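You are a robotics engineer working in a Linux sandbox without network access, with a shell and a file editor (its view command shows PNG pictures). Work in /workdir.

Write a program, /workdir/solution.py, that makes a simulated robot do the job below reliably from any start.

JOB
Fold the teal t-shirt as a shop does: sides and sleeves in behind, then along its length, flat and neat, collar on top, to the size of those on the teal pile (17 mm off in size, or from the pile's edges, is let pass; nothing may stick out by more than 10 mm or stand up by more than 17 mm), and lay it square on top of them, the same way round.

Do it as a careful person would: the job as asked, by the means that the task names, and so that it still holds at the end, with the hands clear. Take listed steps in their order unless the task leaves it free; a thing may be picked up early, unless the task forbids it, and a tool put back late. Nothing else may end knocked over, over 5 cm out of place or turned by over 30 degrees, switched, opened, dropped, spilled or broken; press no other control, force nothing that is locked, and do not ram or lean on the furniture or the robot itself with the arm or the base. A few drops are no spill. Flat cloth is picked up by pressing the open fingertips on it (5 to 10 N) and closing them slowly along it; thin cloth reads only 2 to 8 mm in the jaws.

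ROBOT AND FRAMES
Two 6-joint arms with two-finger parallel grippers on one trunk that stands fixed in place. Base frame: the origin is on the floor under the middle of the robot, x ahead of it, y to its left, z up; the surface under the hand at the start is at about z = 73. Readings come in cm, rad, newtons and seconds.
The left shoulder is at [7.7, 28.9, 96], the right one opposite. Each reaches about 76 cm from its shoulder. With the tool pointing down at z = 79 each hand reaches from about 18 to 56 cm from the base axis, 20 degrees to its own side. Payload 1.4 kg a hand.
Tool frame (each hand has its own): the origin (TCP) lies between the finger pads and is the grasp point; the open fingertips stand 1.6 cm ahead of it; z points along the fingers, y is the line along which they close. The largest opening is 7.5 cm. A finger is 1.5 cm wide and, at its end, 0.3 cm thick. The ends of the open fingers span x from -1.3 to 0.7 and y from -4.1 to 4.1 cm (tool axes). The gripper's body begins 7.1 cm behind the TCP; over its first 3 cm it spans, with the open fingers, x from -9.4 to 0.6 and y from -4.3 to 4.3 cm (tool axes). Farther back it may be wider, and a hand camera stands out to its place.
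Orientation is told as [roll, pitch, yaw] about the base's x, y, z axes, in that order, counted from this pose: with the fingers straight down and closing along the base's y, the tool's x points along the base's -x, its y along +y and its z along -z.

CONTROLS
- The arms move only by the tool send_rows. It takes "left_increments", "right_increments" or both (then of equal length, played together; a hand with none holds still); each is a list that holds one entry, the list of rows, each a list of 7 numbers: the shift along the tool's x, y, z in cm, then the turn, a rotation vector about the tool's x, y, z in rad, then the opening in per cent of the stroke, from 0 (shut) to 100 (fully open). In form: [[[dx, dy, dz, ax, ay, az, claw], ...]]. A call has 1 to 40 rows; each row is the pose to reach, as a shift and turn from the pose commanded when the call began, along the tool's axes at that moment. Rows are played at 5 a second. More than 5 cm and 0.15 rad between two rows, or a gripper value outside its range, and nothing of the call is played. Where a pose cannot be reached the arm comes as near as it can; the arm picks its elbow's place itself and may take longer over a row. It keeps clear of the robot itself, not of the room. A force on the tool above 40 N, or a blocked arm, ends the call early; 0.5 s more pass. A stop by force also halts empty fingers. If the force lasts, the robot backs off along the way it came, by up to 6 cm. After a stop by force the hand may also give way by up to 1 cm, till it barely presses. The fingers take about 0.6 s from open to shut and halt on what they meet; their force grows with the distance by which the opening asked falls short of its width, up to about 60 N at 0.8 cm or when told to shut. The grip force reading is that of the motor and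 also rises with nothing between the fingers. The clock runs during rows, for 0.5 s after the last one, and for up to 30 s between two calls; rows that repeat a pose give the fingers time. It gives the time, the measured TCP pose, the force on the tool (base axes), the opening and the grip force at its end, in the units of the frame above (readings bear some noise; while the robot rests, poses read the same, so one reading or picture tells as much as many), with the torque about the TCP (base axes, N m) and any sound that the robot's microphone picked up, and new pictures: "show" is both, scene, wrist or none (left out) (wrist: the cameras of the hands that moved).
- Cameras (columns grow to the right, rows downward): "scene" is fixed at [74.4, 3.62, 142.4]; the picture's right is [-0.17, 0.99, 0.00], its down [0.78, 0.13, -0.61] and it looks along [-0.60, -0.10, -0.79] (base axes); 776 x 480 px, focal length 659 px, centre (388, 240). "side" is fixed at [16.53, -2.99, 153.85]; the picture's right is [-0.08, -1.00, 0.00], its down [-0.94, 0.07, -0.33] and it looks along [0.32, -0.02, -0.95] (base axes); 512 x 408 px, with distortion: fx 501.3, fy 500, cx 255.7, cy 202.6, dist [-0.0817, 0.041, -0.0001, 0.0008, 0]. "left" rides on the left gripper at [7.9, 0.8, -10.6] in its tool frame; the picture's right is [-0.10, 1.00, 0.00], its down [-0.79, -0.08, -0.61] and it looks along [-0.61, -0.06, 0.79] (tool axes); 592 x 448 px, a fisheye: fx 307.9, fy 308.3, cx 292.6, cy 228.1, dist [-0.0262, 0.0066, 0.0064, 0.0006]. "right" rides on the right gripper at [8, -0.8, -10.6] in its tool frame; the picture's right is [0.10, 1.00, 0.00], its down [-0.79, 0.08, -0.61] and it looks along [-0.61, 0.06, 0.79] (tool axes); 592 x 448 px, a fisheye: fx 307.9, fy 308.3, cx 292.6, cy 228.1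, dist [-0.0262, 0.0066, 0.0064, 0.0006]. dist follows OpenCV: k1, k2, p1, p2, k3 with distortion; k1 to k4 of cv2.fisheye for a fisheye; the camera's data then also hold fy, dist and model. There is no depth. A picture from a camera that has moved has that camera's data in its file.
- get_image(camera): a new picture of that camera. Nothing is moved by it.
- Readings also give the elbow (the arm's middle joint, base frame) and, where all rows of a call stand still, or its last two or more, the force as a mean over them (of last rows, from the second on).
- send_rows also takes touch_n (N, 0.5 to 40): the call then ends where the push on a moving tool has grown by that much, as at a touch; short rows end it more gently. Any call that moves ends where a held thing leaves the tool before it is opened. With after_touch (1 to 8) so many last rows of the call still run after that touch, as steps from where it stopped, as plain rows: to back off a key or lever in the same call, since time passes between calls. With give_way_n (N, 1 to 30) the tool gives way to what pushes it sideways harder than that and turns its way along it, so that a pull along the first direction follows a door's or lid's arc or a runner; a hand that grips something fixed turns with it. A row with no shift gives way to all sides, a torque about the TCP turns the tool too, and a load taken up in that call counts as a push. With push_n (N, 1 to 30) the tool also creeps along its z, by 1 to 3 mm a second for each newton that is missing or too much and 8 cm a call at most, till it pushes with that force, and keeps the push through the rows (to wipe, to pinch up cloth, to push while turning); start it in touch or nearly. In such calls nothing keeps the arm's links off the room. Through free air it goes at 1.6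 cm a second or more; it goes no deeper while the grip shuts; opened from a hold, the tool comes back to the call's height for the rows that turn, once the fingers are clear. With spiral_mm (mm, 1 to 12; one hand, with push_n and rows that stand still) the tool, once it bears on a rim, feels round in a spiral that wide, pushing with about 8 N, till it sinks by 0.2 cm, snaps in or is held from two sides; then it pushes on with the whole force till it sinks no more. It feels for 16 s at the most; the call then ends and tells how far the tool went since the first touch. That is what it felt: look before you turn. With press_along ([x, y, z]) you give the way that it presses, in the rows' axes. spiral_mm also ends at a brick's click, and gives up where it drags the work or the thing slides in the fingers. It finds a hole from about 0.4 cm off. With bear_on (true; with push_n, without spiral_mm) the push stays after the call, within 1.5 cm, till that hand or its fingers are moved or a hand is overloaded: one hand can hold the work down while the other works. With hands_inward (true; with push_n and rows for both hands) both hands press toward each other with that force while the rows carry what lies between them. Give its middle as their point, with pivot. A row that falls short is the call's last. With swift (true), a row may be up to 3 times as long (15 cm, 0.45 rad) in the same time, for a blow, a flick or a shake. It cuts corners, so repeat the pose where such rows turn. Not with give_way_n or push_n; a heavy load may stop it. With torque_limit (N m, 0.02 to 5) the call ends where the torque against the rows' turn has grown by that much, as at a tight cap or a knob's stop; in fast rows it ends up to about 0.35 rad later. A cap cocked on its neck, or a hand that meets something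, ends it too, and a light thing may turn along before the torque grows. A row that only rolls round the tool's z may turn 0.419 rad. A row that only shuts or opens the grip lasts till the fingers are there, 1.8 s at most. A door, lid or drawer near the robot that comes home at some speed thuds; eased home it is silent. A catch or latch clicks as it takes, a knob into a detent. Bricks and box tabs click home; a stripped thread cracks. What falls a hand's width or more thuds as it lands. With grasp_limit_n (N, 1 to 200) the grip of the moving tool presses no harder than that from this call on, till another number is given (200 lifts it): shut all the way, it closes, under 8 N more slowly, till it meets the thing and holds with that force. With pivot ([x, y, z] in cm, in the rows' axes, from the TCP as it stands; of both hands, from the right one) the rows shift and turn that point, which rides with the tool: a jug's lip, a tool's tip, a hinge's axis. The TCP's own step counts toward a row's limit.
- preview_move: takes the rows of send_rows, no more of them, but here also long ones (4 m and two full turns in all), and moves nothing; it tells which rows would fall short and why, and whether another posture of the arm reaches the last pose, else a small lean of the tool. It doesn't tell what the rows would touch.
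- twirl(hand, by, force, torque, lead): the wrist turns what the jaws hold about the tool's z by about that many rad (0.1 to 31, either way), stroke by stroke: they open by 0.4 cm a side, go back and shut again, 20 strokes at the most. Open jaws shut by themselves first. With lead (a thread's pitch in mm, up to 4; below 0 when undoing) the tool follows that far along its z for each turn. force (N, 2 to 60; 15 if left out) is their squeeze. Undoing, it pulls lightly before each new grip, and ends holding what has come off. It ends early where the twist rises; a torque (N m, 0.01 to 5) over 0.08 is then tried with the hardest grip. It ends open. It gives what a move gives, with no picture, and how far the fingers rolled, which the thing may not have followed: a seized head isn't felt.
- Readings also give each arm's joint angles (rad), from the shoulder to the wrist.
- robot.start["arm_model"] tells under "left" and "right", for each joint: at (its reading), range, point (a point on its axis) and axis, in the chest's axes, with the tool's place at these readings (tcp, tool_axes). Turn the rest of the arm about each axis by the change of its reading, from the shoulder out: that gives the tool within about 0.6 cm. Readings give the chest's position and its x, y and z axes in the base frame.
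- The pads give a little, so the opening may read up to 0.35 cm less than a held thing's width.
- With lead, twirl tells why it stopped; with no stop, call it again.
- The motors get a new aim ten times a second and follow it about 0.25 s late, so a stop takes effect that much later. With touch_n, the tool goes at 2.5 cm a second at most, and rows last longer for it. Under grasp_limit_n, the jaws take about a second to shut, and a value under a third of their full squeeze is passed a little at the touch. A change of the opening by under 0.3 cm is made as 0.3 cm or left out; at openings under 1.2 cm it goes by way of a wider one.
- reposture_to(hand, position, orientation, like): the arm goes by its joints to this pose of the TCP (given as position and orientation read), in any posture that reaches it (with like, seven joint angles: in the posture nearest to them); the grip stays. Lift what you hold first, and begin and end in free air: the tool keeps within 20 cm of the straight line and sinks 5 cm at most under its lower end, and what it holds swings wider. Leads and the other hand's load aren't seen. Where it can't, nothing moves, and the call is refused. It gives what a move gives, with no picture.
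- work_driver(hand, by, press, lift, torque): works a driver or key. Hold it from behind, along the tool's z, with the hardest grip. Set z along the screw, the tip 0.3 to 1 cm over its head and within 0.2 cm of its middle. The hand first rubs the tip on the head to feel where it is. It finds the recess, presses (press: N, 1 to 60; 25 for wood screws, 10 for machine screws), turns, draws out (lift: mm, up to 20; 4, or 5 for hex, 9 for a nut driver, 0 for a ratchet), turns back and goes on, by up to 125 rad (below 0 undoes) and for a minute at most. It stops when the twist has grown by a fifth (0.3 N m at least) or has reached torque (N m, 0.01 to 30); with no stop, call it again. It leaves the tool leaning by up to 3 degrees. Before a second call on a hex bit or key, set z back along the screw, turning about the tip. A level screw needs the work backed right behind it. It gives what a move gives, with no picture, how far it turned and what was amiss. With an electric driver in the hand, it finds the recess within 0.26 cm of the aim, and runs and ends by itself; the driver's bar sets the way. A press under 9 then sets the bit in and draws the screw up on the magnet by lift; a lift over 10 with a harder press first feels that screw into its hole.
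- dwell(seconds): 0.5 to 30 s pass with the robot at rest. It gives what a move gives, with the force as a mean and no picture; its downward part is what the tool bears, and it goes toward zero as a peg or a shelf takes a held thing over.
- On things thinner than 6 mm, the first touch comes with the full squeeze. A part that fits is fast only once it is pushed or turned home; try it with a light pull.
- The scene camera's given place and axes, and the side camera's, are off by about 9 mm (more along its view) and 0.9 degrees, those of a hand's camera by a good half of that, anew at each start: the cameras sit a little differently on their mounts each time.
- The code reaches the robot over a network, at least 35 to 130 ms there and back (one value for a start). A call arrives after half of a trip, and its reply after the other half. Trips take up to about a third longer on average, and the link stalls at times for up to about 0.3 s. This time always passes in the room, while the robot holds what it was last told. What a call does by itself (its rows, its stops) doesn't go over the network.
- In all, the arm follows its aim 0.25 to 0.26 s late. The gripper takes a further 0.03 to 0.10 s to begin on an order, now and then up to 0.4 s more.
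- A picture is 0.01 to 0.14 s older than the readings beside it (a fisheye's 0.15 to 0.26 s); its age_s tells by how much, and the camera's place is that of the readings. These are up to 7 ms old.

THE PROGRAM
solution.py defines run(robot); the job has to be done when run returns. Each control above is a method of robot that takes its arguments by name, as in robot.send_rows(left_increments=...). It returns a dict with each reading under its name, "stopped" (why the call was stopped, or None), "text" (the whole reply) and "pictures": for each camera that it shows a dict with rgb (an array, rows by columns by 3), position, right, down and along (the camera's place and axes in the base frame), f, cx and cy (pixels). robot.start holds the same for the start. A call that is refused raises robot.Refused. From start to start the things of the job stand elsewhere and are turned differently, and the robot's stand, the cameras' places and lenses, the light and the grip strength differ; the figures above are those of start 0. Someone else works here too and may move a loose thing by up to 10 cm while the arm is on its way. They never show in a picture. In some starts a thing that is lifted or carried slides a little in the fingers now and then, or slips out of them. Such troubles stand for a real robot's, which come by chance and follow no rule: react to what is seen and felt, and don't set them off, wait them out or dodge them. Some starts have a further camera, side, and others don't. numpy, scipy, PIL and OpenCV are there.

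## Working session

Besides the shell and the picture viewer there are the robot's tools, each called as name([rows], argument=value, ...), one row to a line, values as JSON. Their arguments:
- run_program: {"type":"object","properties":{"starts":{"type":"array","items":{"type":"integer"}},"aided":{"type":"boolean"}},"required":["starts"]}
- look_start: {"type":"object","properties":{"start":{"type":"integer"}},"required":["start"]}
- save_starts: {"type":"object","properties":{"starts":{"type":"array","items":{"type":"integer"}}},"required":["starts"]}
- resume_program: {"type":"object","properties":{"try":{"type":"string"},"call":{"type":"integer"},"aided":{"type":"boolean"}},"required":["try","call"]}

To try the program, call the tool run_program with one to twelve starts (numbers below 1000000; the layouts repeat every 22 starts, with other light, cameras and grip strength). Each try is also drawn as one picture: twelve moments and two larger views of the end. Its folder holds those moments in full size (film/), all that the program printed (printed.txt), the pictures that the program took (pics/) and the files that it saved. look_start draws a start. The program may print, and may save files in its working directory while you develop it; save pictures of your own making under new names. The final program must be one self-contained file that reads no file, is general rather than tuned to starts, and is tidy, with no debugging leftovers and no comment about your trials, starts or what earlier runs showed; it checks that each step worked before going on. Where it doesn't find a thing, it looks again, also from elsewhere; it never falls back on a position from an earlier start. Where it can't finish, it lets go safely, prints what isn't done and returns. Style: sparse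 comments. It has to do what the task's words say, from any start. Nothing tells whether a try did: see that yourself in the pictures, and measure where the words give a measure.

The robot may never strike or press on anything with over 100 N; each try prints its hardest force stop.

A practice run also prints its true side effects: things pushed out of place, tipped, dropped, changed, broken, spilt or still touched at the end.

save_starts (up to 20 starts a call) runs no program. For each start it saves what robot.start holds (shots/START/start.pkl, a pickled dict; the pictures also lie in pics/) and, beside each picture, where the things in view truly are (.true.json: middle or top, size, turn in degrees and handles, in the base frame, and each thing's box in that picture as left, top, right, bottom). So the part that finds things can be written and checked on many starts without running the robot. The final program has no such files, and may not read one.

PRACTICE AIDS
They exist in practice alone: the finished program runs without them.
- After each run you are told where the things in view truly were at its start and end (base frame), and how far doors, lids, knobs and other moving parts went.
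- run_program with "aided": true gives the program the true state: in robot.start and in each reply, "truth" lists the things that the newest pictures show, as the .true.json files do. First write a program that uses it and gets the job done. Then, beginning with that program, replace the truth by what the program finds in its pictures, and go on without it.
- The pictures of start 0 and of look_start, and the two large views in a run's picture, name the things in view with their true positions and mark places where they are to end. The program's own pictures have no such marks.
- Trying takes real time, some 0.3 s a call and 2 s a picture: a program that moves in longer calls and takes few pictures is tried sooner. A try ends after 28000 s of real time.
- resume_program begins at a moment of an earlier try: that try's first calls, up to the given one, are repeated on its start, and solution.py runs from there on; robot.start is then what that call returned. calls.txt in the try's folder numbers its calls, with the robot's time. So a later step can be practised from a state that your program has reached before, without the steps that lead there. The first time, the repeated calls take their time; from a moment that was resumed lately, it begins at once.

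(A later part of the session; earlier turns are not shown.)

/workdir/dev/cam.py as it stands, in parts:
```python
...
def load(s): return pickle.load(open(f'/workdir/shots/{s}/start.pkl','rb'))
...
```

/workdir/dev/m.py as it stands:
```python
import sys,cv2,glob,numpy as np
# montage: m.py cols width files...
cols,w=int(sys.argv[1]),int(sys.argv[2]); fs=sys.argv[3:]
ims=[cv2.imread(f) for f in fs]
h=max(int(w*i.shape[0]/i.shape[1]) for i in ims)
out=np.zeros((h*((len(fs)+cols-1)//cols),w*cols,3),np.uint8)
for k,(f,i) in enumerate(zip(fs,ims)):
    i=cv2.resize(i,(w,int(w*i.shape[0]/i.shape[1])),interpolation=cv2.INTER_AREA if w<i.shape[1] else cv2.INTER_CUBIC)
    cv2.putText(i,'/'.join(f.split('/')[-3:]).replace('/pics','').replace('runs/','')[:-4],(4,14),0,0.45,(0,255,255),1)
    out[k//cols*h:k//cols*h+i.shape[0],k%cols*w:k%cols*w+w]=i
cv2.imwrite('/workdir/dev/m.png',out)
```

```bash
cd /workdir/runs; for d in 009_*; do echo $d; grep -E "^frame|w [0-9.]+ g" $d/log.txt | sed -n '1p;4,5p;8p'| cut -c1-170; done; cd ..; python3 dev/m.py 4 400 $(for s in 4 32 55 78 105 128 153 158; do echo runs/009_start$s/pics/004_left.png runs/009_start$s/pics/004_right.png; done)
```

```text
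009_start105
frame start [23.38  7.31] 9.4 corners [[-0.0, -16.6, 0.2], [-0.1, 16.6, 0.2], [34.6, 25.3, 0.3], [34.7, -25.2, 0.3]] top 73.8
    l [41.08 10.83 73.24] err [-0.25  0.22  0.  ] [ 0.4  0.6 -0.2] F [-8.3, 4.9, 4.7] w 0.48 g 0.1
    r [ 48.04 -13.92  73.24] err [-0.01  0.57  0.  ] [ 1.5 -0.1 -0.2] F [-12.0, -1.4, 4.2] w 0.58 g 0.1
frame flat [26.2  -5.82] 15.1 corners [[0.7, -16.6, 0.2], [1.4, 16.6, 0.2], [34.2, 25.1, 0.2], [34.9, -25.4, 0.2]] top 73.8
009_start128
frame start [19.96  8.2 ] -7.4 corners [[-0.0, -16.6, 0.2], [-0.0, 16.6, 0.2], [34.6, 25.3, 0.3], [34.6, -25.2, 0.3]] top 73.8
    l [41.01 11.06 73.26] err [-0.32  0.45  0.02] [0.4 0.7 0.4] F [-7.1, 5.4, 5.6] w 0.62 g 0.0
    r [ 47.46 -14.2   73.27] err [-0.59  0.3   0.03] [0.6 0.7 0.2] F [-13.7, -1.7, 4.1] w 0.59 g 0.0
frame flat [21.58 -5.68] 10.9 corners [[5.5, -16.6, 0.2], [4.9, 16.6, 0.2], [38.4, 25.4, 0.3], [29.1, -22.1, 0.1]] top 76.2
009_start153
frame start [28.09 -5.45] 3.6 corners [[0.1, -16.7, 0.2], [-0.0, 16.7, 0.2], [34.6, 25.3, 0.3], [34.7, -25.2, 0.3]] top 73.8
    l [42.   10.24 73.3 ] err [ 0.68 -0.37  0.07] [-0.6 -1.4 -0.1] F [8.7, -5.2, 1.3] w 0.59 g 0.0
    r [ 47.84 -14.56  73.29] err [-0.21 -0.06  0.05] [-0.1  0.3 -0.2] F [-11.8, -4.5, 4.2] w 0.59 g 0.0
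frame flat [26.46 -6.49] 12.1 corners [[1.2, -16.6, 0.2], [0.6, 16.6, 0.2], [34.9, 25.3, 0.2], [34.2, -25.0, 0.2]] top 73.8
009_start158
frame start [20.73 14.05] -11.9 corners [[-0.0, -16.6, 0.2], [0.0, 16.6, 0.2], [34.6, 25.2, 0.3], [34.6, -25.3, 0.3]] top 73.8
    l [41.11 10.8  73.28] err [-0.21  0.19  0.04] [ 0.1  0.3 -0.2] F [-8.5, 4.9, 4.1] w 0.6 g 0.4
    r [ 47.57 -14.19  73.24] err [-0.48  0.3   0.  ] [0.5 0.6 0.1] F [-11.9, -0.9, 4.7] w 0.59 g 0.1
frame flat [23.73 -5.73] 13.1 corners [[2.9, -16.7, 0.2], [3.5, 16.7, 0.2], [36.1, 25.1, 0.2], [28.2, -21.8, 0.1]] top 76.0
009_start32
frame start [19.65 13.29] -9.9 corners [[-0.1, -16.7, 0.2], [-0.0, 16.7, 0.2], [34.6, 25.3, 0.3], [34.6, -25.2, 0.3]] top 73.8
    l [41.11 10.93 73.2 ] err [-0.22  0.31 -0.03] [ 0.3  0.4 -0.1] F [-7.5, 5.6, 4.2] w 0.61 g 0.1
    r [ 47.65 -14.02  73.15] err [-0.4   0.47 -0.08] [ 0.6  0.8 -0.2] F [-12.7, -1.7, 4.8] w 0.48 g 0.0
frame flat [22.18 -6.17] 14.5 corners [[4.3, -16.6, 0.2], [5.5, 16.6, 0.2], [37.7, 24.8, 0.2], [27.1, -20.6, 0.1]] top 76.2
009_start4
frame start [20.73 14.05] -11.9 corners [[-0.0, -16.6, 0.2], [0.0, 16.6, 0.2], [34.6, 25.2, 0.3], [34.6, -25.3, 0.3]] top 73.8
    l [41.16 10.79 73.25] err [-0.16  0.17  0.02] [ 0.1  0.2 -0.2] F [-8.4, 5.3, 4.5] w 0.61 g 0.2
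    r [ 47.57 -14.32  73.2 ] err [-0.48  0.18 -0.03] [ 0.3  0.7 -0.1] F [-11.5, -1.8, 4.2] w 0.61 g 0.1
frame flat [22.74 -5.69] 13.7 corners [[3.5, -16.6, 0.2], [4.8, 16.6, 0.2], [36.8, 24.9, 0.2], [27.3, -21.1, 0.1]] top 76.0
009_start55
frame start [28.4  -4.85] 5.5 corners [[0.0, -16.6, 0.2], [-0.0, 16.6, 0.2], [34.6, 25.3, 0.3], [34.6, -25.3, 0.3]] top 73.8
    l [42.42 10.28 73.58] err [ 1.09 -0.34  0.35] [-1.1 -2.4  0.1] F [9.0, -2.0, 2.2] w 0.59 g 0.0
    r [ 47.89 -14.73  73.16] err [-0.16 -0.24 -0.07] [-0.2  0.1 -0. ] F [-11.7, -4.4, 4.2] w 0.62 g 0.4
frame flat [26.7  -5.72] 11.0 corners [[0.9, -16.6, 0.2], [0.8, 16.6, 0.2], [34.8, 25.2, 0.2], [34.5, -25.2, 0.2]] top 73.8
009_start78
frame start [30.23 11.  ] -4.4 corners [[0.0, -16.6, 0.2], [0.0, 16.6, 0.2], [34.6, 25.3, 0.3], [34.7, -25.2, 0.3]] top 73.8
    l [41.39 10.96 73.27] err [0.07 0.34 0.04] [-0.   0.1 -0.1] F [9.1, -1.5, 1.9] w 0.6 g 0.3
    r [ 48.28 -13.68  73.4 ] err [0.23 0.82 0.17] [ 1.6 -1.   0.2] F [11.7, 4.3, 1.2] w 0.52 g 0.1
frame flat [25.13 -2.29] 9.8 corners [[2.1, -16.5, 0.2], [6.1, 16.5, 0.2], [33.0, 24.5, 0.2], [36.3, -25.8, 0.2]] top 76.5
```

View /workdir/dev/m.png

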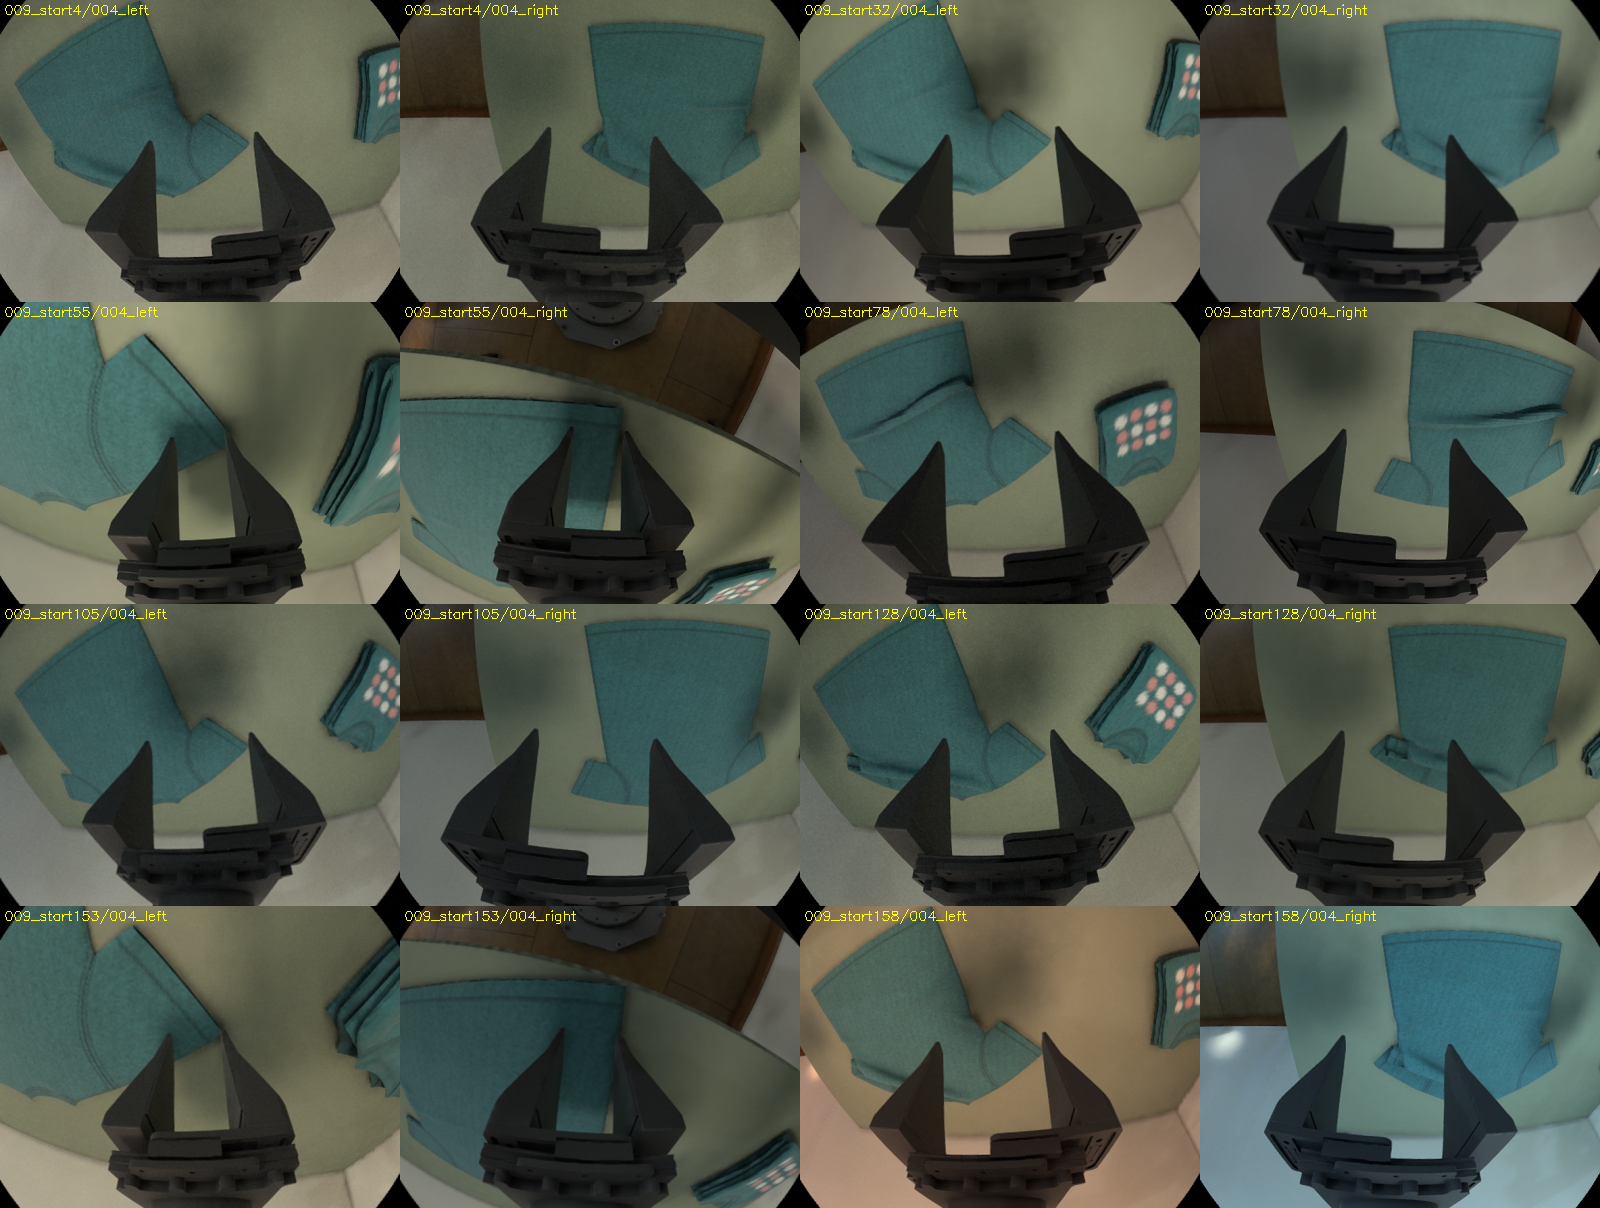

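```bash
cd /workdir/runs; for d in 009_start55 009_start105 009_start153; do echo $d; sed -n '2p;/^#4/,$p' $d/log.txt | grep -v "shift" | head -44 | cut -c1-175; done
```

```text
009_start55
{'w': 3.5, 'out': 0.3, 'lean': 3, 'F': 6, 'k': 0.8, 'uh': 2.5, 'end': 0.5}
#4 above t=9.6 real=52 
    l [54.34 24.46 75.54] err [-0.17  0.35 -0.16] [0.2 0.  0.3] F [1.5, 0.3, 2.6] w 3.5 g 0.1
    r [25.97  9.65 75.56] err [-0.28 -0.03 -0.14] [-0.4 -0.   0.5] F [-0.8, -0.2, 2.2] w 3.5 g 0.0
    T [[30.8, -21.8, 73.2], [24.3, 10.7, 73.2], [56.0, 25.7, 73.2], [65.4, -23.8, 73.2]] [69.3, 2.6, 73.2] top 73.8
    fix left [-0.8  -1.04  0.07] [-0.4  0.1  0.1] 53 0.64
    fix right [-1.   -0.5   0.08] [-0.3 -0.2  0. ] 84 1.32
#5 press t=12.0 real=75 
    l [54.54 23.98 73.22] err [ 0.03 -0.13  0.07] [ 0.  -0.  -0.2] F [2.9, -1.0, 11.5] w 3.48 g 0.1
    r [26.38  9.62 73.5 ] err [ 0.13 -0.07  0.35] [ 0.1 -0.  -0. ] F [-5.0, -6.2, 11.0] w 3.5 g 0.0
    T [[30.8, -21.8, 73.2], [24.3, 10.6, 73.3], [56.0, 25.7, 73.1], [65.4, -23.8, 73.2]] [69.3, 2.6, 73.2] top 73.8
#6 close t=14.2 real=109 
    l [54.38 23.55 73.13] err [-0.46  1.15  0.07] [1.9 1.  0.2] F [-12.3, 3.5, 9.1] w 0.0 g 1.8
    r [26.66  8.69 73.52] err [0.08 0.73 0.47] [ 1.6 -0.4 -0.1] F [4.7, 11.0, 6.2] w 0.29 g 34.6
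#7 half t=17.2 real=156 
    l [57.84  5.1  83.3 ] err [-0.31 -0.33  0.08] [-0.2  0.7 -0.7] F [-7.7, 4.2, 1.0] w 0.0 g 0.1
    r [27.05  2.27 76.29] err [-0.53 -0.6  -0.46] [-1.8  1.2 -0.4] F [4.7, 4.9, -5.0] w 0.33 g 9.2
    T [[30.0, -22.0, 73.2], [25.8, 1.8, 77.4], [52.7, 23.5, 73.5], [65.6, -23.3, 73.2]] [68.7, 3.2, 73.2] top 78.2
#8 over t=19.0 real=181 
    l [59.72 -2.11 75.36] err [0.09 0.03 0.56] [-0.3 -0.2 -0.1] F [-6.0, 5.3, 3.7] w 0.0 g 0.1
    r [27.83  0.34 74.64] err [-0.19 -0.26 -0.16] [-0.8  0.   0.1] F [-0.3, 1.4, 3.8] w 0.33 g 10.1
    T [[30.0, -22.1, 73.2], [26.7, -0.1, 75.8], [52.4, 23.1, 73.5], [65.6, -23.3, 73.2]] [68.7, 3.2, 73.2] top 76.6
#9 off t=20.8 real=199 
    l [60.19 -3.96 78.56] err [ 0.27 -0.35  0.76] [-0.8 -0.9 -0. ] F [0.2, 1.4, -2.7] w 1.61 g 0.2
    r [28.44 -1.06 77.84] err [ 0.13 -0.19  0.04] [-0.1 -0.2 -0.3] F [-0.5, 1.4, -4.3] w 1.63 g 0.0
#10 home t=23.6 real=206 
    l [36.06 20.23 93.14] err [0.06 0.23 0.14] [ 0.2 -0.4  0.4] F [6.9, -2.5, 1.6] w 7.48 g 0.0
    r [ 36.27 -19.78  93.19] err [0.27 0.22 0.19] [ 0.7 -0.2  0.2] F [-9.2, -0.3, -2.9] w 7.48 g 0.0
    T [[30.0, -22.1, 73.2], [26.8, 0.1, 74.7], [52.4, 23.2, 73.5], [65.6, -23.3, 73.2]] [68.7, 3.2, 73.2] top 75.9
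frame half [26.28 -5.96] 12.2 corners [[0.2, -16.6, 0.2], [1.8, 5.8, 1.7], [31.7, 23.0, 0.5], [34.8, -25.2, 0.2]] top 75.9
#11 above t=26.2 real=219 
    l [39.88  3.83 74.74] err [-0.67  0.06 -0.36] [ 0.8  0.6 -0.2] F [-2.2, 2.1, 2.6] w 4.09 g 0.1
    r [ 44.27 -15.59  74.92] err [-0.39 -0.3  -0.19] [-0.6  0.5  0. ] F [0.9, 0.3, 2.9] w 4.07 g 0.0
#12 drag t=28.8 real=253 
    l [43.9   8.04 73.91] err [-0.54 -0.7   0.61] [-1.3  1.2 -0.1] F [-9.0, 0.5, 5.5] w 0.57 g 2.3
    r [ 39.43 -10.56  73.11] err [ 0.04 -0.46 -0.19] [-0.3 -0.2  0. ] F [8.8, 1.2, -0.2] w 0.55 g 0.6
#13 home t=31.0 real=269 
    l [36.02 19.84 93.34] err [ 0.02 -0.16  0.34] [-0.4 -0.7  0. ] F [-1.0, -1.5, -3.8] w 7.5 g 0.1
    r [ 36.   -19.94  93.34] err [-0.    0.06  0.34] [ 0.5 -0.4 -0. ] F [-2.0, -1.1, -3.9] w 7.48 g 0.0
    T [[25.5, -15.0, 73.3], [28.4, 7.3, 74.7], [54.6, 23.0, 73.5], [57.3, -23.2, 73.2]] [67.5, 1.3, 73.2] top 75.7
frame half [24.1   1.13] 0.2 corners [[1.3, -16.1, 0.3], [4.3, 6.2, 1.7], [30.6, 21.7, 0.5], [33.1, -24.5, 0.2]] top 75.7
#14 above t=34.3 real=280 
    l [ 26.4  -13.96  74.74] err [-0.26  0.1  -0.96] [ 0.7  0.2 -0.4] F [3.7, -5.4, 1.4] w 3.61 g 0.1
    r [ 56.98 -22.84  75.33] err [-0.21 -0.15 -0.37] [-0.5  0.6  0.1] F [0.5, 0.3, 1.5] w 3.5 g 0.0
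009_start105
{'w': 3, 'out': -0.6, 'lean': 0, 'F': 6, 'k': 0.55, 'uh': 3.5, 'end': 0.0}
#4 above t=11.0 real=75 
    l [51.79 25.42 75.41] err [-0.2   0.14 -0.29] [0.1 0.6 0.3] F [1.1, -0.4, 2.9] w 3.0 g 0.0
    r [25.36  9.   75.51] err [-0.42 -0.14 -0.19] [-0.9 -0.   0.2] F [0.3, 0.9, 2.2] w 2.97 g 0.1
    T [[31.2, -21.7, 73.2], [23.2, 10.6, 73.2], [52.7, 27.3, 73.2], [66.5, -21.2, 73.2]] [68.1, 5.5, 73.2] top 73.8
    fix left [-0.23  0.03  0.34] [ 0.2 -0.8 -1.1] 56 0.92
    fix right [-1.38 -0.94  0.25] [0.4 0.2 1.7] 69 0.52
#5 press t=13.4 real=93 
    l [52.21 25.31 73.04] err [0.22 0.03 0.04] [ 0.  -0.7  0.3] F [3.4, -0.6, 10.2] w 3.0 g 0.0
    r [25.9   9.14 73.54] err [ 0.11 -0.    0.49] [ 0.  -0.4 -0.3] F [-3.0, -2.9, 10.5] w 2.97 g 0.0
    T [[31.2, -21.7, 73.2], [23.2, 10.6, 73.3], [52.6, 27.3, 73.1], [66.5, -21.2, 73.2]] [68.1, 5.5, 73.2] top 73.8
#6 close t=15.3 real=128 
    l [52.32 24.37 73.11] err [-0.06  0.54  0.11] [0.5 0.2 0.2] F [-14.4, 2.2, 7.4] w 0.15 g 17.4
    r [26.16  8.46 73.64] err [-0.02  0.77  0.59] [ 1.7 -0.3 -0.1] F [5.2, 8.9, 5.5] w 0.29 g 8.7
#7 half t=18.3 real=183 
    l [56.24  7.08 80.45] err [-0.59 -0.27  0.01] [-0.4  1.  -0.9] F [-12.6, 6.9, 0.4] w 0.0 g 15.0
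    r [27.23  2.41 75.64] err [-0.24 -0.48 -0.36] [-1.4  0.7 -0.6] F [5.1, 4.7, -4.7] w 0.26 g 6.8
    T [[30.8, -21.3, 73.2], [25.8, 5.5, 75.5], [50.4, 24.2, 74.4], [66.5, -20.4, 73.2]] [67.8, 6.3, 73.2] top 76.9
#8 over t=20.1 real=209 
    l [58.4   0.18 74.47] err [-0.41  0.19 -0.33] [0.4 1.  0.1] F [-12.4, 10.9, 2.2] w 0.0 g 15.3
    r [27.68  0.3  74.61] err [-0.37 -0.44 -0.19] [-0.9  0.3  0.1] F [-2.9, -0.4, 3.9] w 0.26 g 6.8
    T [[30.8, -21.3, 73.2], [26.3, 2.7, 75.4], [49.6, 22.8, 74.4], [66.5, -20.4, 73.2]] [67.8, 6.3, 73.2] top 76.0
#9 off t=21.9 real=227 
    l [59.53 -1.69 78.43] err [ 0.32 -0.23  0.63] [-0.7 -0.9  0. ] F [-3.5, 5.1, -3.2] w 1.6 g 0.2
    r [28.56 -0.83 77.56] err [ 0.11 -0.12 -0.24] [-0.1 -0.4  0. ] F [0.7, 2.4, -4.0] w 1.54 g 0.0
#10 home t=24.5 real=233 
    l [36.1  20.23 93.35] err [0.1  0.23 0.35] [ 0.2 -0.5  0.2] F [8.3, -2.3, 1.2] w 7.5 g 0.0
    r [ 35.84 -19.97  92.99] err [-0.16  0.03 -0.01] [ 0.5  0.5 -0.4] F [-9.5, -2.6, -4.0] w 7.5 g 0.0
    T [[30.8, -21.3, 73.2], [26.2, 2.5, 75.3], [49.6, 22.8, 74.4], [66.5, -20.4, 73.2]] [67.8, 6.3, 73.2] top 76.1
frame half [26.03 -5.47] 15.7 corners [[0.3, -16.5, 0.2], [2.3, 7.6, 2.3], [30.4, 20.8, 1.4], [34.9, -25.3, 0.2]] top 76.1
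#11 above t=26.9 real=241 
    l [39.3   5.28 74.83] err [-0.37  0.15 -0.27] [0.4 0.5 0.1] F [2.4, -0.2, 2.2] w 4.23 g 0.1
    r [ 44.62 -13.94  74.84] err [-0.33 -0.3  -0.26] [-0.8  0.5  0. ] F [-2.2, 0.0, 1.6] w 4.21 g 0.0
#12 drag t=30.0 real=274 
    l [43.99  8.38 73.63] err [-0.45 -0.36  0.32] [-0.9  0.8 -0.3] F [-11.6, 1.4, 5.6] w 0.63 g 0.1
    r [ 39.57 -10.06  73.28] err [ 0.18  0.04 -0.02] [ 0.  -0.5  0.2] F [7.5, 0.6, -0.1] w 0.6 g 0.1
#13 home t=32.2 real=300 
    l [36.   19.8  93.46] err [-0.   -0.2   0.46] [-0.5 -0.6 -0.2] F [-1.9, -1.1, -2.9] w 7.5 g 0.1
    r [ 36.08 -19.87  93.47] err [0.08 0.13 0.47] [ 0.7 -0.8  0.1] F [-0.4, 0.6, -2.5] w 7.5 g 0.0
    T [[27.3, -16.1, 73.2], [29.8, 2.2, 74.3], [52.2, 23.3, 74.5], [58.5, -21.1, 73.2]] [66.9, 4.3, 73.2] top 75.8
frame half [23.76 -0.44] 6.3 corners [[1.8, -16.0, 0.2], [6.3, 2.0, 1.3], [30.9, 20.5, 1.5], [32.3, -24.3, 0.2]] top 75.8
#14 above t=35.8 real=305 left hand n: row 10 (row 10: the arm would meet the other arm; short by 2.0 cm and 0.0 rad)
    l [ 28.93 -12.75  79.88] err [0. 0. 0.] [0. 0. 0.] F [-7.8, 12.9, -0.6] w 3.01 g 0.1
    r [ 58.67 -20.19  75.53] err [0. 0. 0.] [0. 0. 0.] F [-2.6, 0.0, 2.6] w 3.0 g 0.1
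009_start153
{'w': 3.5, 'out': 0.3, 'lean': 3, 'F': 6, 'k': 0.55, 'uh': 3.5, 'end': 0.0}
#4 above t=9.9 real=52 
    l [53.5  24.22 75.25] err [-0.21  0.38 -0.45] [0.3 0.2 0.5] F [-0.8, -0.2, 3.1] w 3.46 g 0.1
    r [26.51  8.95 75.63] err [-0.19 -0.16 -0.07] [-0.4  0.2 -0.1] F [0.0, -0.4, 1.9] w 3.5 g 0.1
    T [[31.1, -22.5, 73.2], [23.6, 9.9, 73.2], [55.3, 25.6, 73.2], [65.1, -23.8, 73.2]] [68.9, 2.6, 73.2] top 73.8
    fix left [-0.35 -0.31  0.26] [-0.9  0.2  0.6] 50 0.86
    fix right [-0.07 -0.64 -0.07] [-0.8 -0.6 -0.7] 61 0.66
#5 press t=12.0 real=68 
    l [53.61 23.87 73.03] err [-0.1   0.03 -0.12] [-0.1 -0.1 -0.2] F [5.2, -0.2, 9.2] w 3.46 g 0.0
    r [26.52  8.77 73.53] err [-0.18 -0.33  0.39] [-0.4  0.2  0.5] F [-6.9, -12.3, 10.8] w 3.5 g 0.0
    T [[31.1, -22.5, 73.2], [23.6, 9.9, 73.2], [55.2, 25.7, 73.1], [65.1, -23.8, 73.2]] [68.8, 2.6, 73.2] top 73.8
#6 close t=14.3 real=106 
    l [53.65 22.9  73.06] err [-0.44  0.77  0.  ] [1.3 0.8 0.5] F [-12.3, 4.0, 7.1] w 0.26 g 40.1
    r [26.99  8.02 73.68] err [-0.08  0.62  0.62] [ 1.3 -0.1  0.3] F [3.6, 10.1, 5.6] w 0.36 g 36.5
#7 half t=17.3 real=152 
    l [57.38  4.47 80.99] err [-0.39 -0.42  0.35] [-0.3  0.6 -0.5] F [-12.5, 6.0, -0.8] w 0.36 g 10.6
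    r [27.66  1.51 75.74] err [-0.56 -0.47 -0.46] [-1.5  1.4 -0.1] F [5.0, 4.8, -4.3] w 0.43 g 9.3
    T [[30.3, -22.4, 73.2], [24.9, 2.2, 76.1], [59.1, 5.1, 81.6], [65.8, -22.7, 73.2]] [68.2, 4.0, 73.2] top 81.8
#8 over t=19.1 real=181 
    l [59.19 -2.67 74.75] err [-0.23  0.14 -0.05] [0.3 0.8 0.1] F [-12.5, 9.1, 3.2] w 0.36 g 10.9
    r [28.64 -0.65 74.77] err [-0.11 -0.22 -0.03] [-0.6  0.2  0.3] F [0.8, 1.7, 4.2] w 0.43 g 10.1
    T [[30.3, -22.4, 73.2], [26.4, 0.0, 75.8], [60.9, -1.8, 75.3], [65.8, -22.7, 73.2]] [68.3, 3.9, 73.2] top 76.6
#9 off t=21.1 real=205 
    l [60.18 -4.48 78.74] err [ 0.45 -0.21  0.94] [-0.8 -0.9  0.3] F [7.1, -3.2, -1.8] w 1.55 g 0.1
    r [28.79 -1.97 77.54] err [-0.27 -0.08 -0.26] [-0.2  0.2  0.5] F [-0.5, 1.0, -3.7] w 1.62 g 0.0
#10 home t=23.9 real=211 
    l [36.3  20.48 92.77] err [ 0.3   0.48 -0.23] [0.5 0.  0.2] F [7.1, -2.6, 1.3] w 7.46 g 0.0
    r [ 35.83 -20.    92.8 ] err [-0.17  0.   -0.2 ] [ 0.1  0.5 -0.1] F [-9.0, -1.7, -3.5] w 7.46 g 0.1
    T [[30.3, -22.4, 73.2], [26.5, -3.0, 74.3], [60.9, -4.5, 74.6], [65.8, -22.7, 73.2]] [68.3, 3.9, 73.2] top 75.3
frame half [26.13 -6.38] 13.7 corners [[0.3, -16.6, 0.2], [1.2, 3.2, 1.3], [34.2, -6.4, 1.6], [34.7, -25.3, 0.2]] top 75.3
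#11 above t=26.6 real=221 
    l [39.96  3.86 74.78] err [-0.18  0.13 -0.33] [0.4 0.3 0. ] F [0.9, 0.1, 3.0] w 3.76 g 0.1
    r [ 44.17 -15.1   74.68] err [-0.59  0.12 -0.43] [-0.3  0.5  0.4] F [1.6, 1.2, 2.7] w 3.76 g 0.1
#12 drag t=29.2 real=247 
    l [44.19  8.63 73.34] err [-0.25 -0.11  0.04] [-0.4  0.5 -0. ] F [-10.3, 2.8, 5.4] w 0.69 g 3.9
    r [ 39.85 -10.1   73.53] err [ 0.46 -0.01  0.23] [ 0.1 -0.7 -0. ] F [8.4, 1.3, 1.1] w 0.49 g 0.0
#13 home t=31.4 real=274 
    l [36.07 20.06 93.61] err [0.07 0.06 0.61] [-0.4 -0.5 -0.1] F [0.0, -1.4, -2.4] w 7.46 g 0.1
    r [ 36.39 -19.83  93.11] err [0.39 0.17 0.11] [ 0.5 -0.5  0.3] F [-1.1, 0.7, -4.1] w 7.49 g 0.0
    T [[26.9, -14.6, 73.2], [27.1, 5.9, 74.0], [58.2, -4.1, 74.6], [57.9, -23.2, 73.2]] [68.2, 1.5, 73.2] top 75.3
frame half [24.8   1.27] 0.3 corners [[2.0, -15.9, 0.2], [2.3, 4.6, 1.0], [33.4, -5.5, 1.6], [33.0, -24.6, 0.2]] top 75.3
   !! reach left 6.76
#14 above t=34.8 real=284 stopped in row 12 (left hand): the force on the tool passed its limit at 40 N (the readings are from after the stop); the commanded pose is now the m
    l [ 27.34 -11.79  74.09] err [0. 0. 0.] [0. 0. 0.] F [5.7, -8.4, 1.6] w 3.76 g 0.0
```

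```bash
cd /workdir; ls runs/009_start153/pics | tr '\n' ' '; cat > dev/p.py <<'E'
import sys,pickle,cv2,numpy as np
# p.py cols width run:call:cam ...
cols,w=int(sys.argv[1]),int(sys.argv[2]); ims=[]
for a in sys.argv[3:]:
    run,ns,cams=a.split(':')
    for n in ns.split(','):
        r=pickle.load(open(f'/workdir/runs/{run[:3]}_start{run[4:]}/c{int(n):03d}.pkl','rb'))
        for c in cams.split(','):
            c={'l':'left','r':'right','s':'scene','d':'side'}[c]
            if c not in r['r']['pictures']: continue
            i=r['r']['pictures'][c]['rgb'][...,::-1].copy(); i=cv2.resize(i,(w,int(w*i.shape[0]/i.shape[1])),interpolation=cv2.INTER_AREA if w<i.shape[1] else cv2.INTER_CUBIC)
            i=np.clip(i*(150/np.percentile(i,90)),0,255).astype(np.uint8)
            cv2.putText(i,f"{run} #{n} {r['tag']} {c}",(4,14),0,0.45,(0,255,255),1); ims.append(i)
h=max(i.shape[0] for i in ims); out=np.zeros((h*((len(ims)+cols-1)//cols),w*cols,3),np.uint8)
for k,i in enumerate(ims): out[k//cols*h:k//cols*h+i.shape[0],k%cols*w:k%cols*w+w]=i
cv2.imwrite('/workdir/dev/m.png',out)
E
python3 dev/p.py 3 560 009_153:7,8,10:l,r,s
```

```text
000_left.json 000_left.png 000_right.json 000_right.png 000_scene.json 000_scene.png 000_side.json 000_side.png 003_left.json 003_left.png 003_right.json 003_right.png 003_scene.json 003_scene.png 004_left.json 004_left.png 004_right.json 004_right.png 005_left.json 005_left.png 005_right.json 005_right.png 008_left.json 008_left.png 008_right.json 008_right.png 008_scene.json 008_scene.png 009_left.json 009_left.png 009_right.json 009_right.png 009_scene.json 009_scene.png 011_left.json 011_left.png 011_right.json 011_right.png 011_scene.json 011_scene.png 015_left.json 015_left.png 015_right.json 015_right.png 015_scene.json 015_scene.png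 016_left.json 016_left.png 016_right.json 016_right.png 017_left.json 017_left.png 017_right.json 017_right.png 
```

View /workdir/dev/m.png

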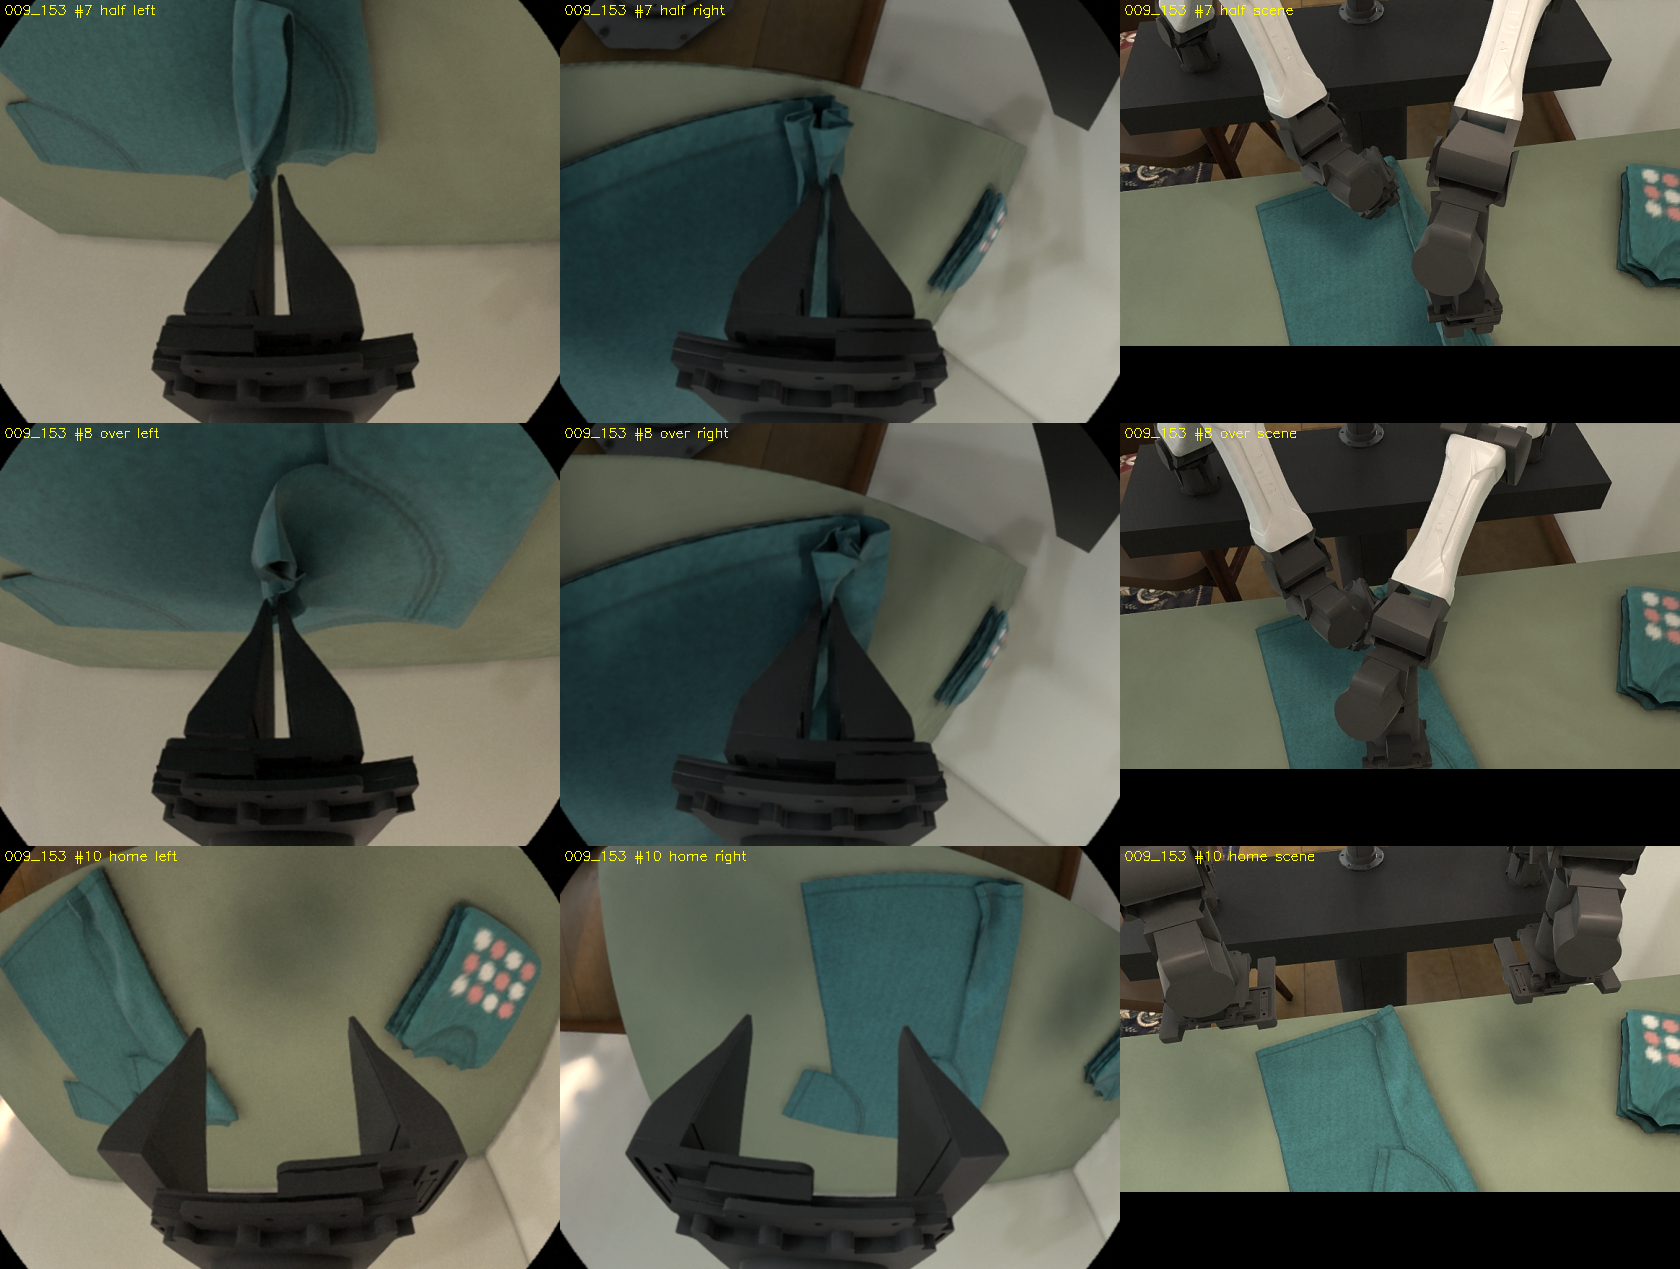

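```bash
cd /workdir; python3 dev/p.py 4 440 009_55:5,10:l,r 009_105:5,10:l,r 009_153:5,13:l,r
```

```text
(no output)
```

View /workdir/dev/m.png

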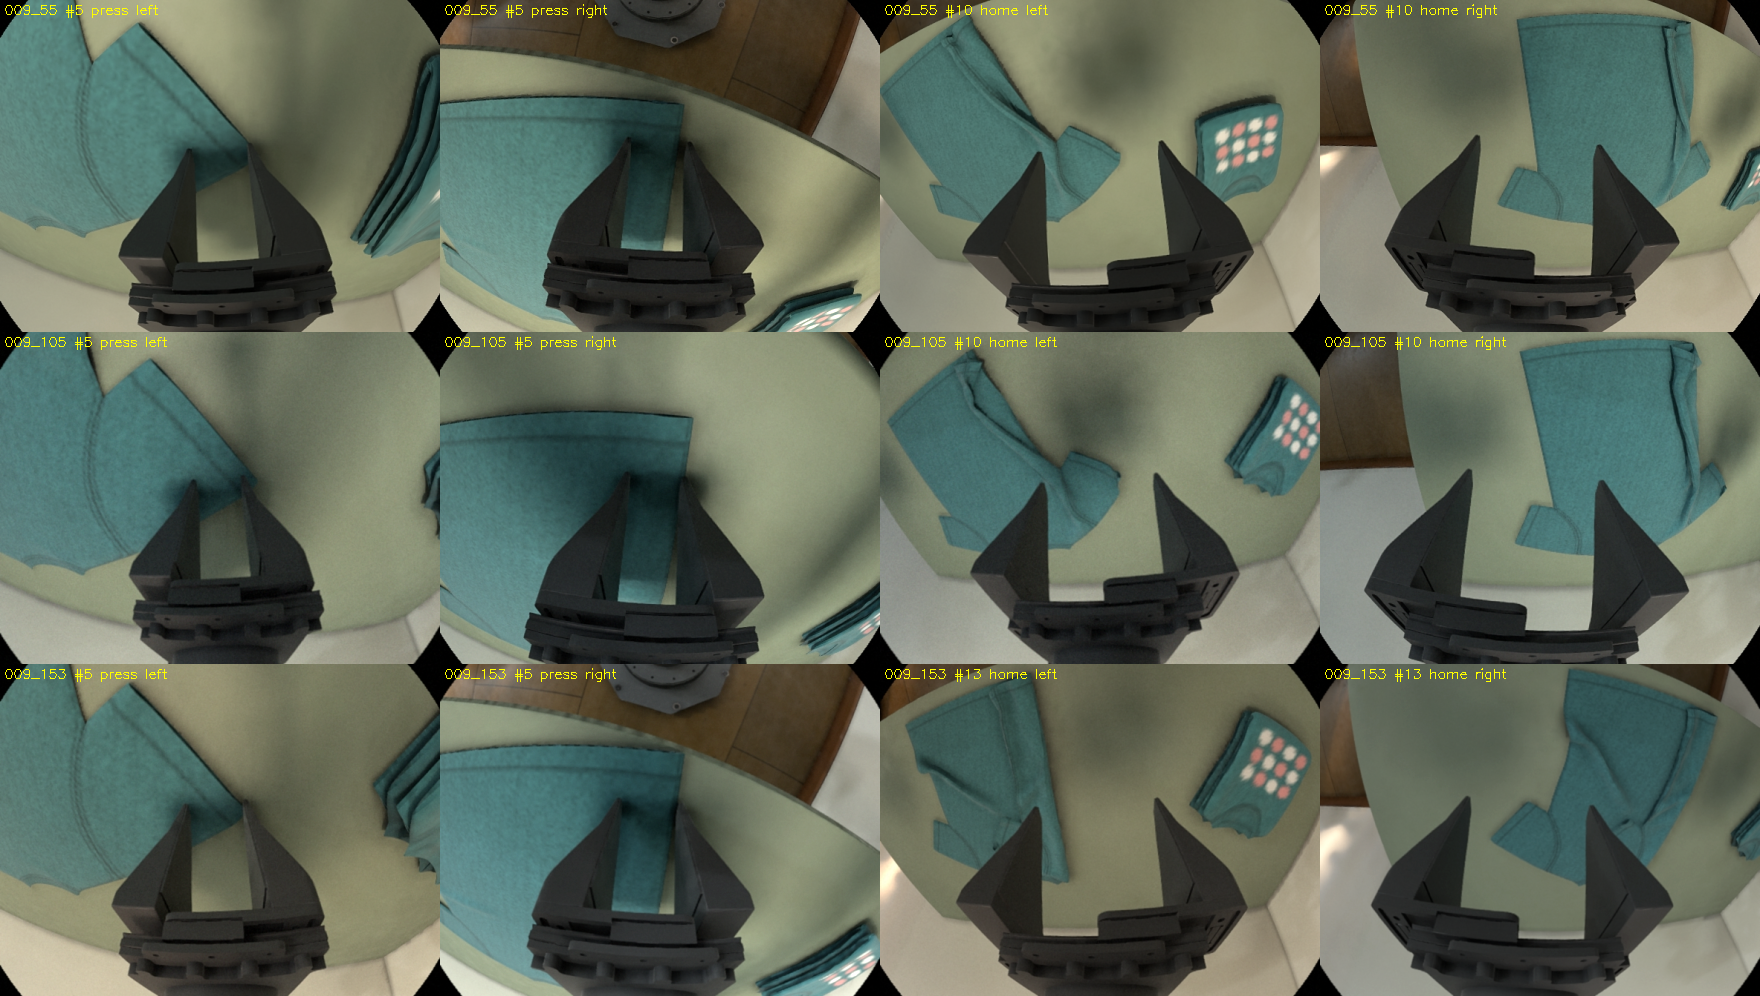

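```bash
cd /workdir; cat dev/col.py; cat dev/g1.py; python3 -c "
import numpy as np; np.set_printoptions(precision=1,suppress=True); print(np.load('dev/caps.npy'))"
```

```text
import sys,re; sys.path.insert(0,'/workdir/dev')
from lib2 import *
from cam import load
ARM={h:Arm(h,load(9)) for h in HANDS}
def frames(A,q):
    R=np.eye(3); t=np.zeros(3); out=[]
    for i in range(6):
        Q=mat(A.ax[i]*(q[i]-A.at[i])); t=t+R@(A.pt[i]-Q@A.pt[i]); R=R@Q; T=np.eye(4); T[:3,:3]=R; T[:3,3]=t; out.append(T)
    return np.array(out)
CAN={}
for h,A in ARM.items():
    q,_=A.ik(np.array([45,A.base[1],73.]),tool(0)); M=np.eye(4); M[1,3]=A.base[1]; M[1,1]=1 if h=='left' else -1
    CAN[h]=np.linalg.inv(frames(A,q))@M
def links(h,q): return frames(ARM[h],q)@CAN[h]
LINK=np.array([1,2,2,3,3,4,5,5,5,5])
C0=np.array([[8,0,96,28.7,0,112.4,5],[28.7,0,112.4,33,0,116,4.5],[33,0,116,49.75,0,98.6,4.5],[55,0,91.2,58,0,91.2,4],[50,0,98.6,56,0,97,4],[49.75,0,92,49.75,0,87,4],[50,-4,82.5,50,4,82.5,4.5],[37,0.8,85.2,36,0.8,86,3.5],[45,0,74.5,48,0,80,2],[38,0,86,46,0,85,2.5]],float)
def segs(L,C):
    T=L[...,LINK,:3,:]; return (T@np.c_[C[:,:3],np.ones(len(C))][...,None])[...,0],(T@np.c_[C[:,3:6],np.ones(len(C))][...,None])[...,0]
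def gap(La,Lb,C,full=False):
    a,b=segs(La,C); c,d=segs(Lb,C); a,b=a[...,:,None,:],b[...,:,None,:]; c,d=c[...,None,:,:],d[...,None,:,:]
    u,v,w=b-a,d-c,a-c; dot=lambda x,y:(x*y).sum(-1); A,B,E,Cc,F=dot(u,u),dot(u,v),dot(v,v),dot(u,w),dot(v,w)
    s=np.clip((B*F-Cc*E)/(A*E-B*B+1e-6),0,1); t=np.clip((B*s+F)/(E+1e-9),0,1); s=np.clip((B*t-Cc)/(A+1e-9),0,1)
    D=np.linalg.norm(w+s[...,None]*u-t[...,None]*v,axis=-1)-C[:,6][:,None]-C[:,6][None]
    return D if full else D.min((-1,-2))
def stand(L,C,box):
    a,b=segs(L,C); P=a[...,None,:]+(b-a)[...,None,:]*np.linspace(0,1,4)[:,None]; dx,dz=P[...,0]-box[0],P[...,2]-box[1]
    D=np.hypot(np.maximum(dx,0),np.maximum(dz,0))+np.minimum(np.maximum(dx,dz),0)-C[:,6][:,None]
    return D[...,3:,:].min((-1,-2))
if __name__=='__main__':
    import collections
    B={'arm':[],'body':[]}; FREE=[]; cnt=collections.Counter()
    for s in (9,31,53,8):
        for d in pickle.load(open(f'runs/008_start{s}/D.pkl','rb')):
            m=sorted((int(a),w) for a,w in re.findall(r'\(row (\d+): ([^;]*);',d['text']))
            L=lambda i:[links(h,ARM[h].ik(*d['P'][h][i],ARM[h].at)[0]) for h in HANDS]
            cnt[d['k'],m[0][1] if m else 'free',bool(m and m[0][0]>4)]+=1
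            if not m: FREE.append(L(-1)); continue
            i,w=m[0]
            if i>4 and 'other arm' in w: B['arm'].append((L(i-2),L(i-1)))
            if i>3 and 'body' in w: B['body'].append((L(i-2),L(i-1),s))
    print(cnt); X=np.array(B['arm']); FREE=np.array(FREE); Y=np.array([x[:2] for x in B['body']])
    def res(x):
        C=x[:-2].reshape(-1,7); g=gap(X[:,:,0],X[:,:,1],C); k=np.minimum(stand(Y[:,:,0],C,x[-2:]),stand(Y[:,:,1],C,x[-2:]))
        return np.r_[g.mean(1),k.mean(1),np.minimum(0,gap(FREE[:,0],FREE[:,1],C)),0.25*(C-C0).ravel(),0.3*(x[-2:]-[15,85])]
    x=np.r_[C0.ravel(),15,85]; print(res(x)[:len(X)].mean(),res(x)[:len(X)].std())
    x=least_squares(res,x,loss='soft_l1',f_scale=0.5,max_nfev=40).x; r=res(x)
    print(x[:-2].reshape(-1,7),x[-2:]); print(len(X),np.percentile(r[:len(X)],[1,10,50,90,99]),len(Y),np.percentile(r[len(X):len(X)+len(Y)],[1,10,50,90,99]))
    np.save('dev/caps.npy',x)
    D=gap(X[:,1,0],X[:,1,1],x[:-2].reshape(-1,7),True).reshape(len(X),-1).argmin(1); print(collections.Counter(tuple(sorted(divmod(int(k),10))) for k in D))
import sys; sys.path.insert(0,'/workdir/dev')
from col import *
exec(open('/workdir/dev/e5.py').read().split('def frame')[0])
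x=np.load('/workdir/dev/caps.npy'); C=x[:-2].reshape(-1,7); BOX=x[-2:]
C[6]=[51,-5,82,51,5,82,3]; C[8]=[45,0,74,48,0,80,1.5]; C[9]=[38,0,86,46,0,85,1.2]; C[7,6]=1.2
def post(h,p,R,m=2.0):
    A=ARM[h]; q,e=A.ik(p,R,A.at); e2=A.ik(p+m*unit((p-A.base)*[1,1,0]),R,q)[1]
    return (links(h,q) if e<0.05 and e2<0.05 else None)
def sleeve(S,us,v,z):
    p=S(us,v,z)
    for t in range(0,41,4):
        L=post('left',p,S.tool(-t,0))
        if L is not None: return L,t,0
    for t in range(4,31,4):
        L=post('left',p,S.tool(-36,t))
        if L is not None: return L,36,t
    return None,99,99
if __name__=='__main__':
  for us,vs in((33,23.3),(29,21)):
    for psi in (0,12,24):
      for hx in (25,28):
        for hy in (4,10,16):
            S=Frame(0,0,rad(psi)); S.o+=np.array([hx,hy,73])-S(2.5,14.5); out=f'us {us} psi {psi} hem {hx},{hy} tipy {S(34,26)[1]:.0f}:'
            Ls=[sleeve(S,us,9.7+(vs-9.7)*np.cos(t),1.5+9*np.sin(t)) for t in np.linspace(0,np.pi,5)]
            if any(l[0] is None for l in Ls): print(out,'far'); continue
            out+=f' pitch {Ls[0][1]} {Ls[-1][1:]}'
            L=post('right',S(2.5,14.5,0),S.tool(8,0)); out+=' pinch '+('far' if L is None else f'{gap(Ls[0][0],L,C):.1f}/{stand(L,C,BOX):.1f}')
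            for l,t in zip(Ls,np.linspace(0,np.pi,5)):
                best=(-99,0,0)
                for f in(-10,0,10):
                    for r in(0,15,30,45):
                        L=post('right',S(2.5,9.7+4.8*np.cos(t),1.5+3*np.sin(t)),S.tool(f,-r))
                        if L is not None and stand(L,C,BOX)>1: best=max(best,(round(float(gap(l[0],L,C)),1),f,r))
                out+=f' {best}'
            print(out)
[  8.    0.   96.   28.6   0.1 112.5   4.7  29.8  -0.8 112.5  33.    0.
 116.    5.   33.5   1.1 116.4  50.3  -0.9  98.6   4.1  56.2  -0.1  92.7
  56.4   0.1  90.6   3.3  50.2  -2.   97.3  56.3   0.8  94.2   3.   50.4
   0.   90.5  49.2   0.3  90.3   3.2  53.5  -7.8  81.2  56.1   1.3  81.5
  -0.   41.1   0.5  86.5  36.1   0.6  86.8   0.9  42.8   1.2  72.2  45.4
  -5.8  80.8   0.7  38.3   3.3  83.9  46.3   0.2  85.1   0.1  16.2  85.9]
```

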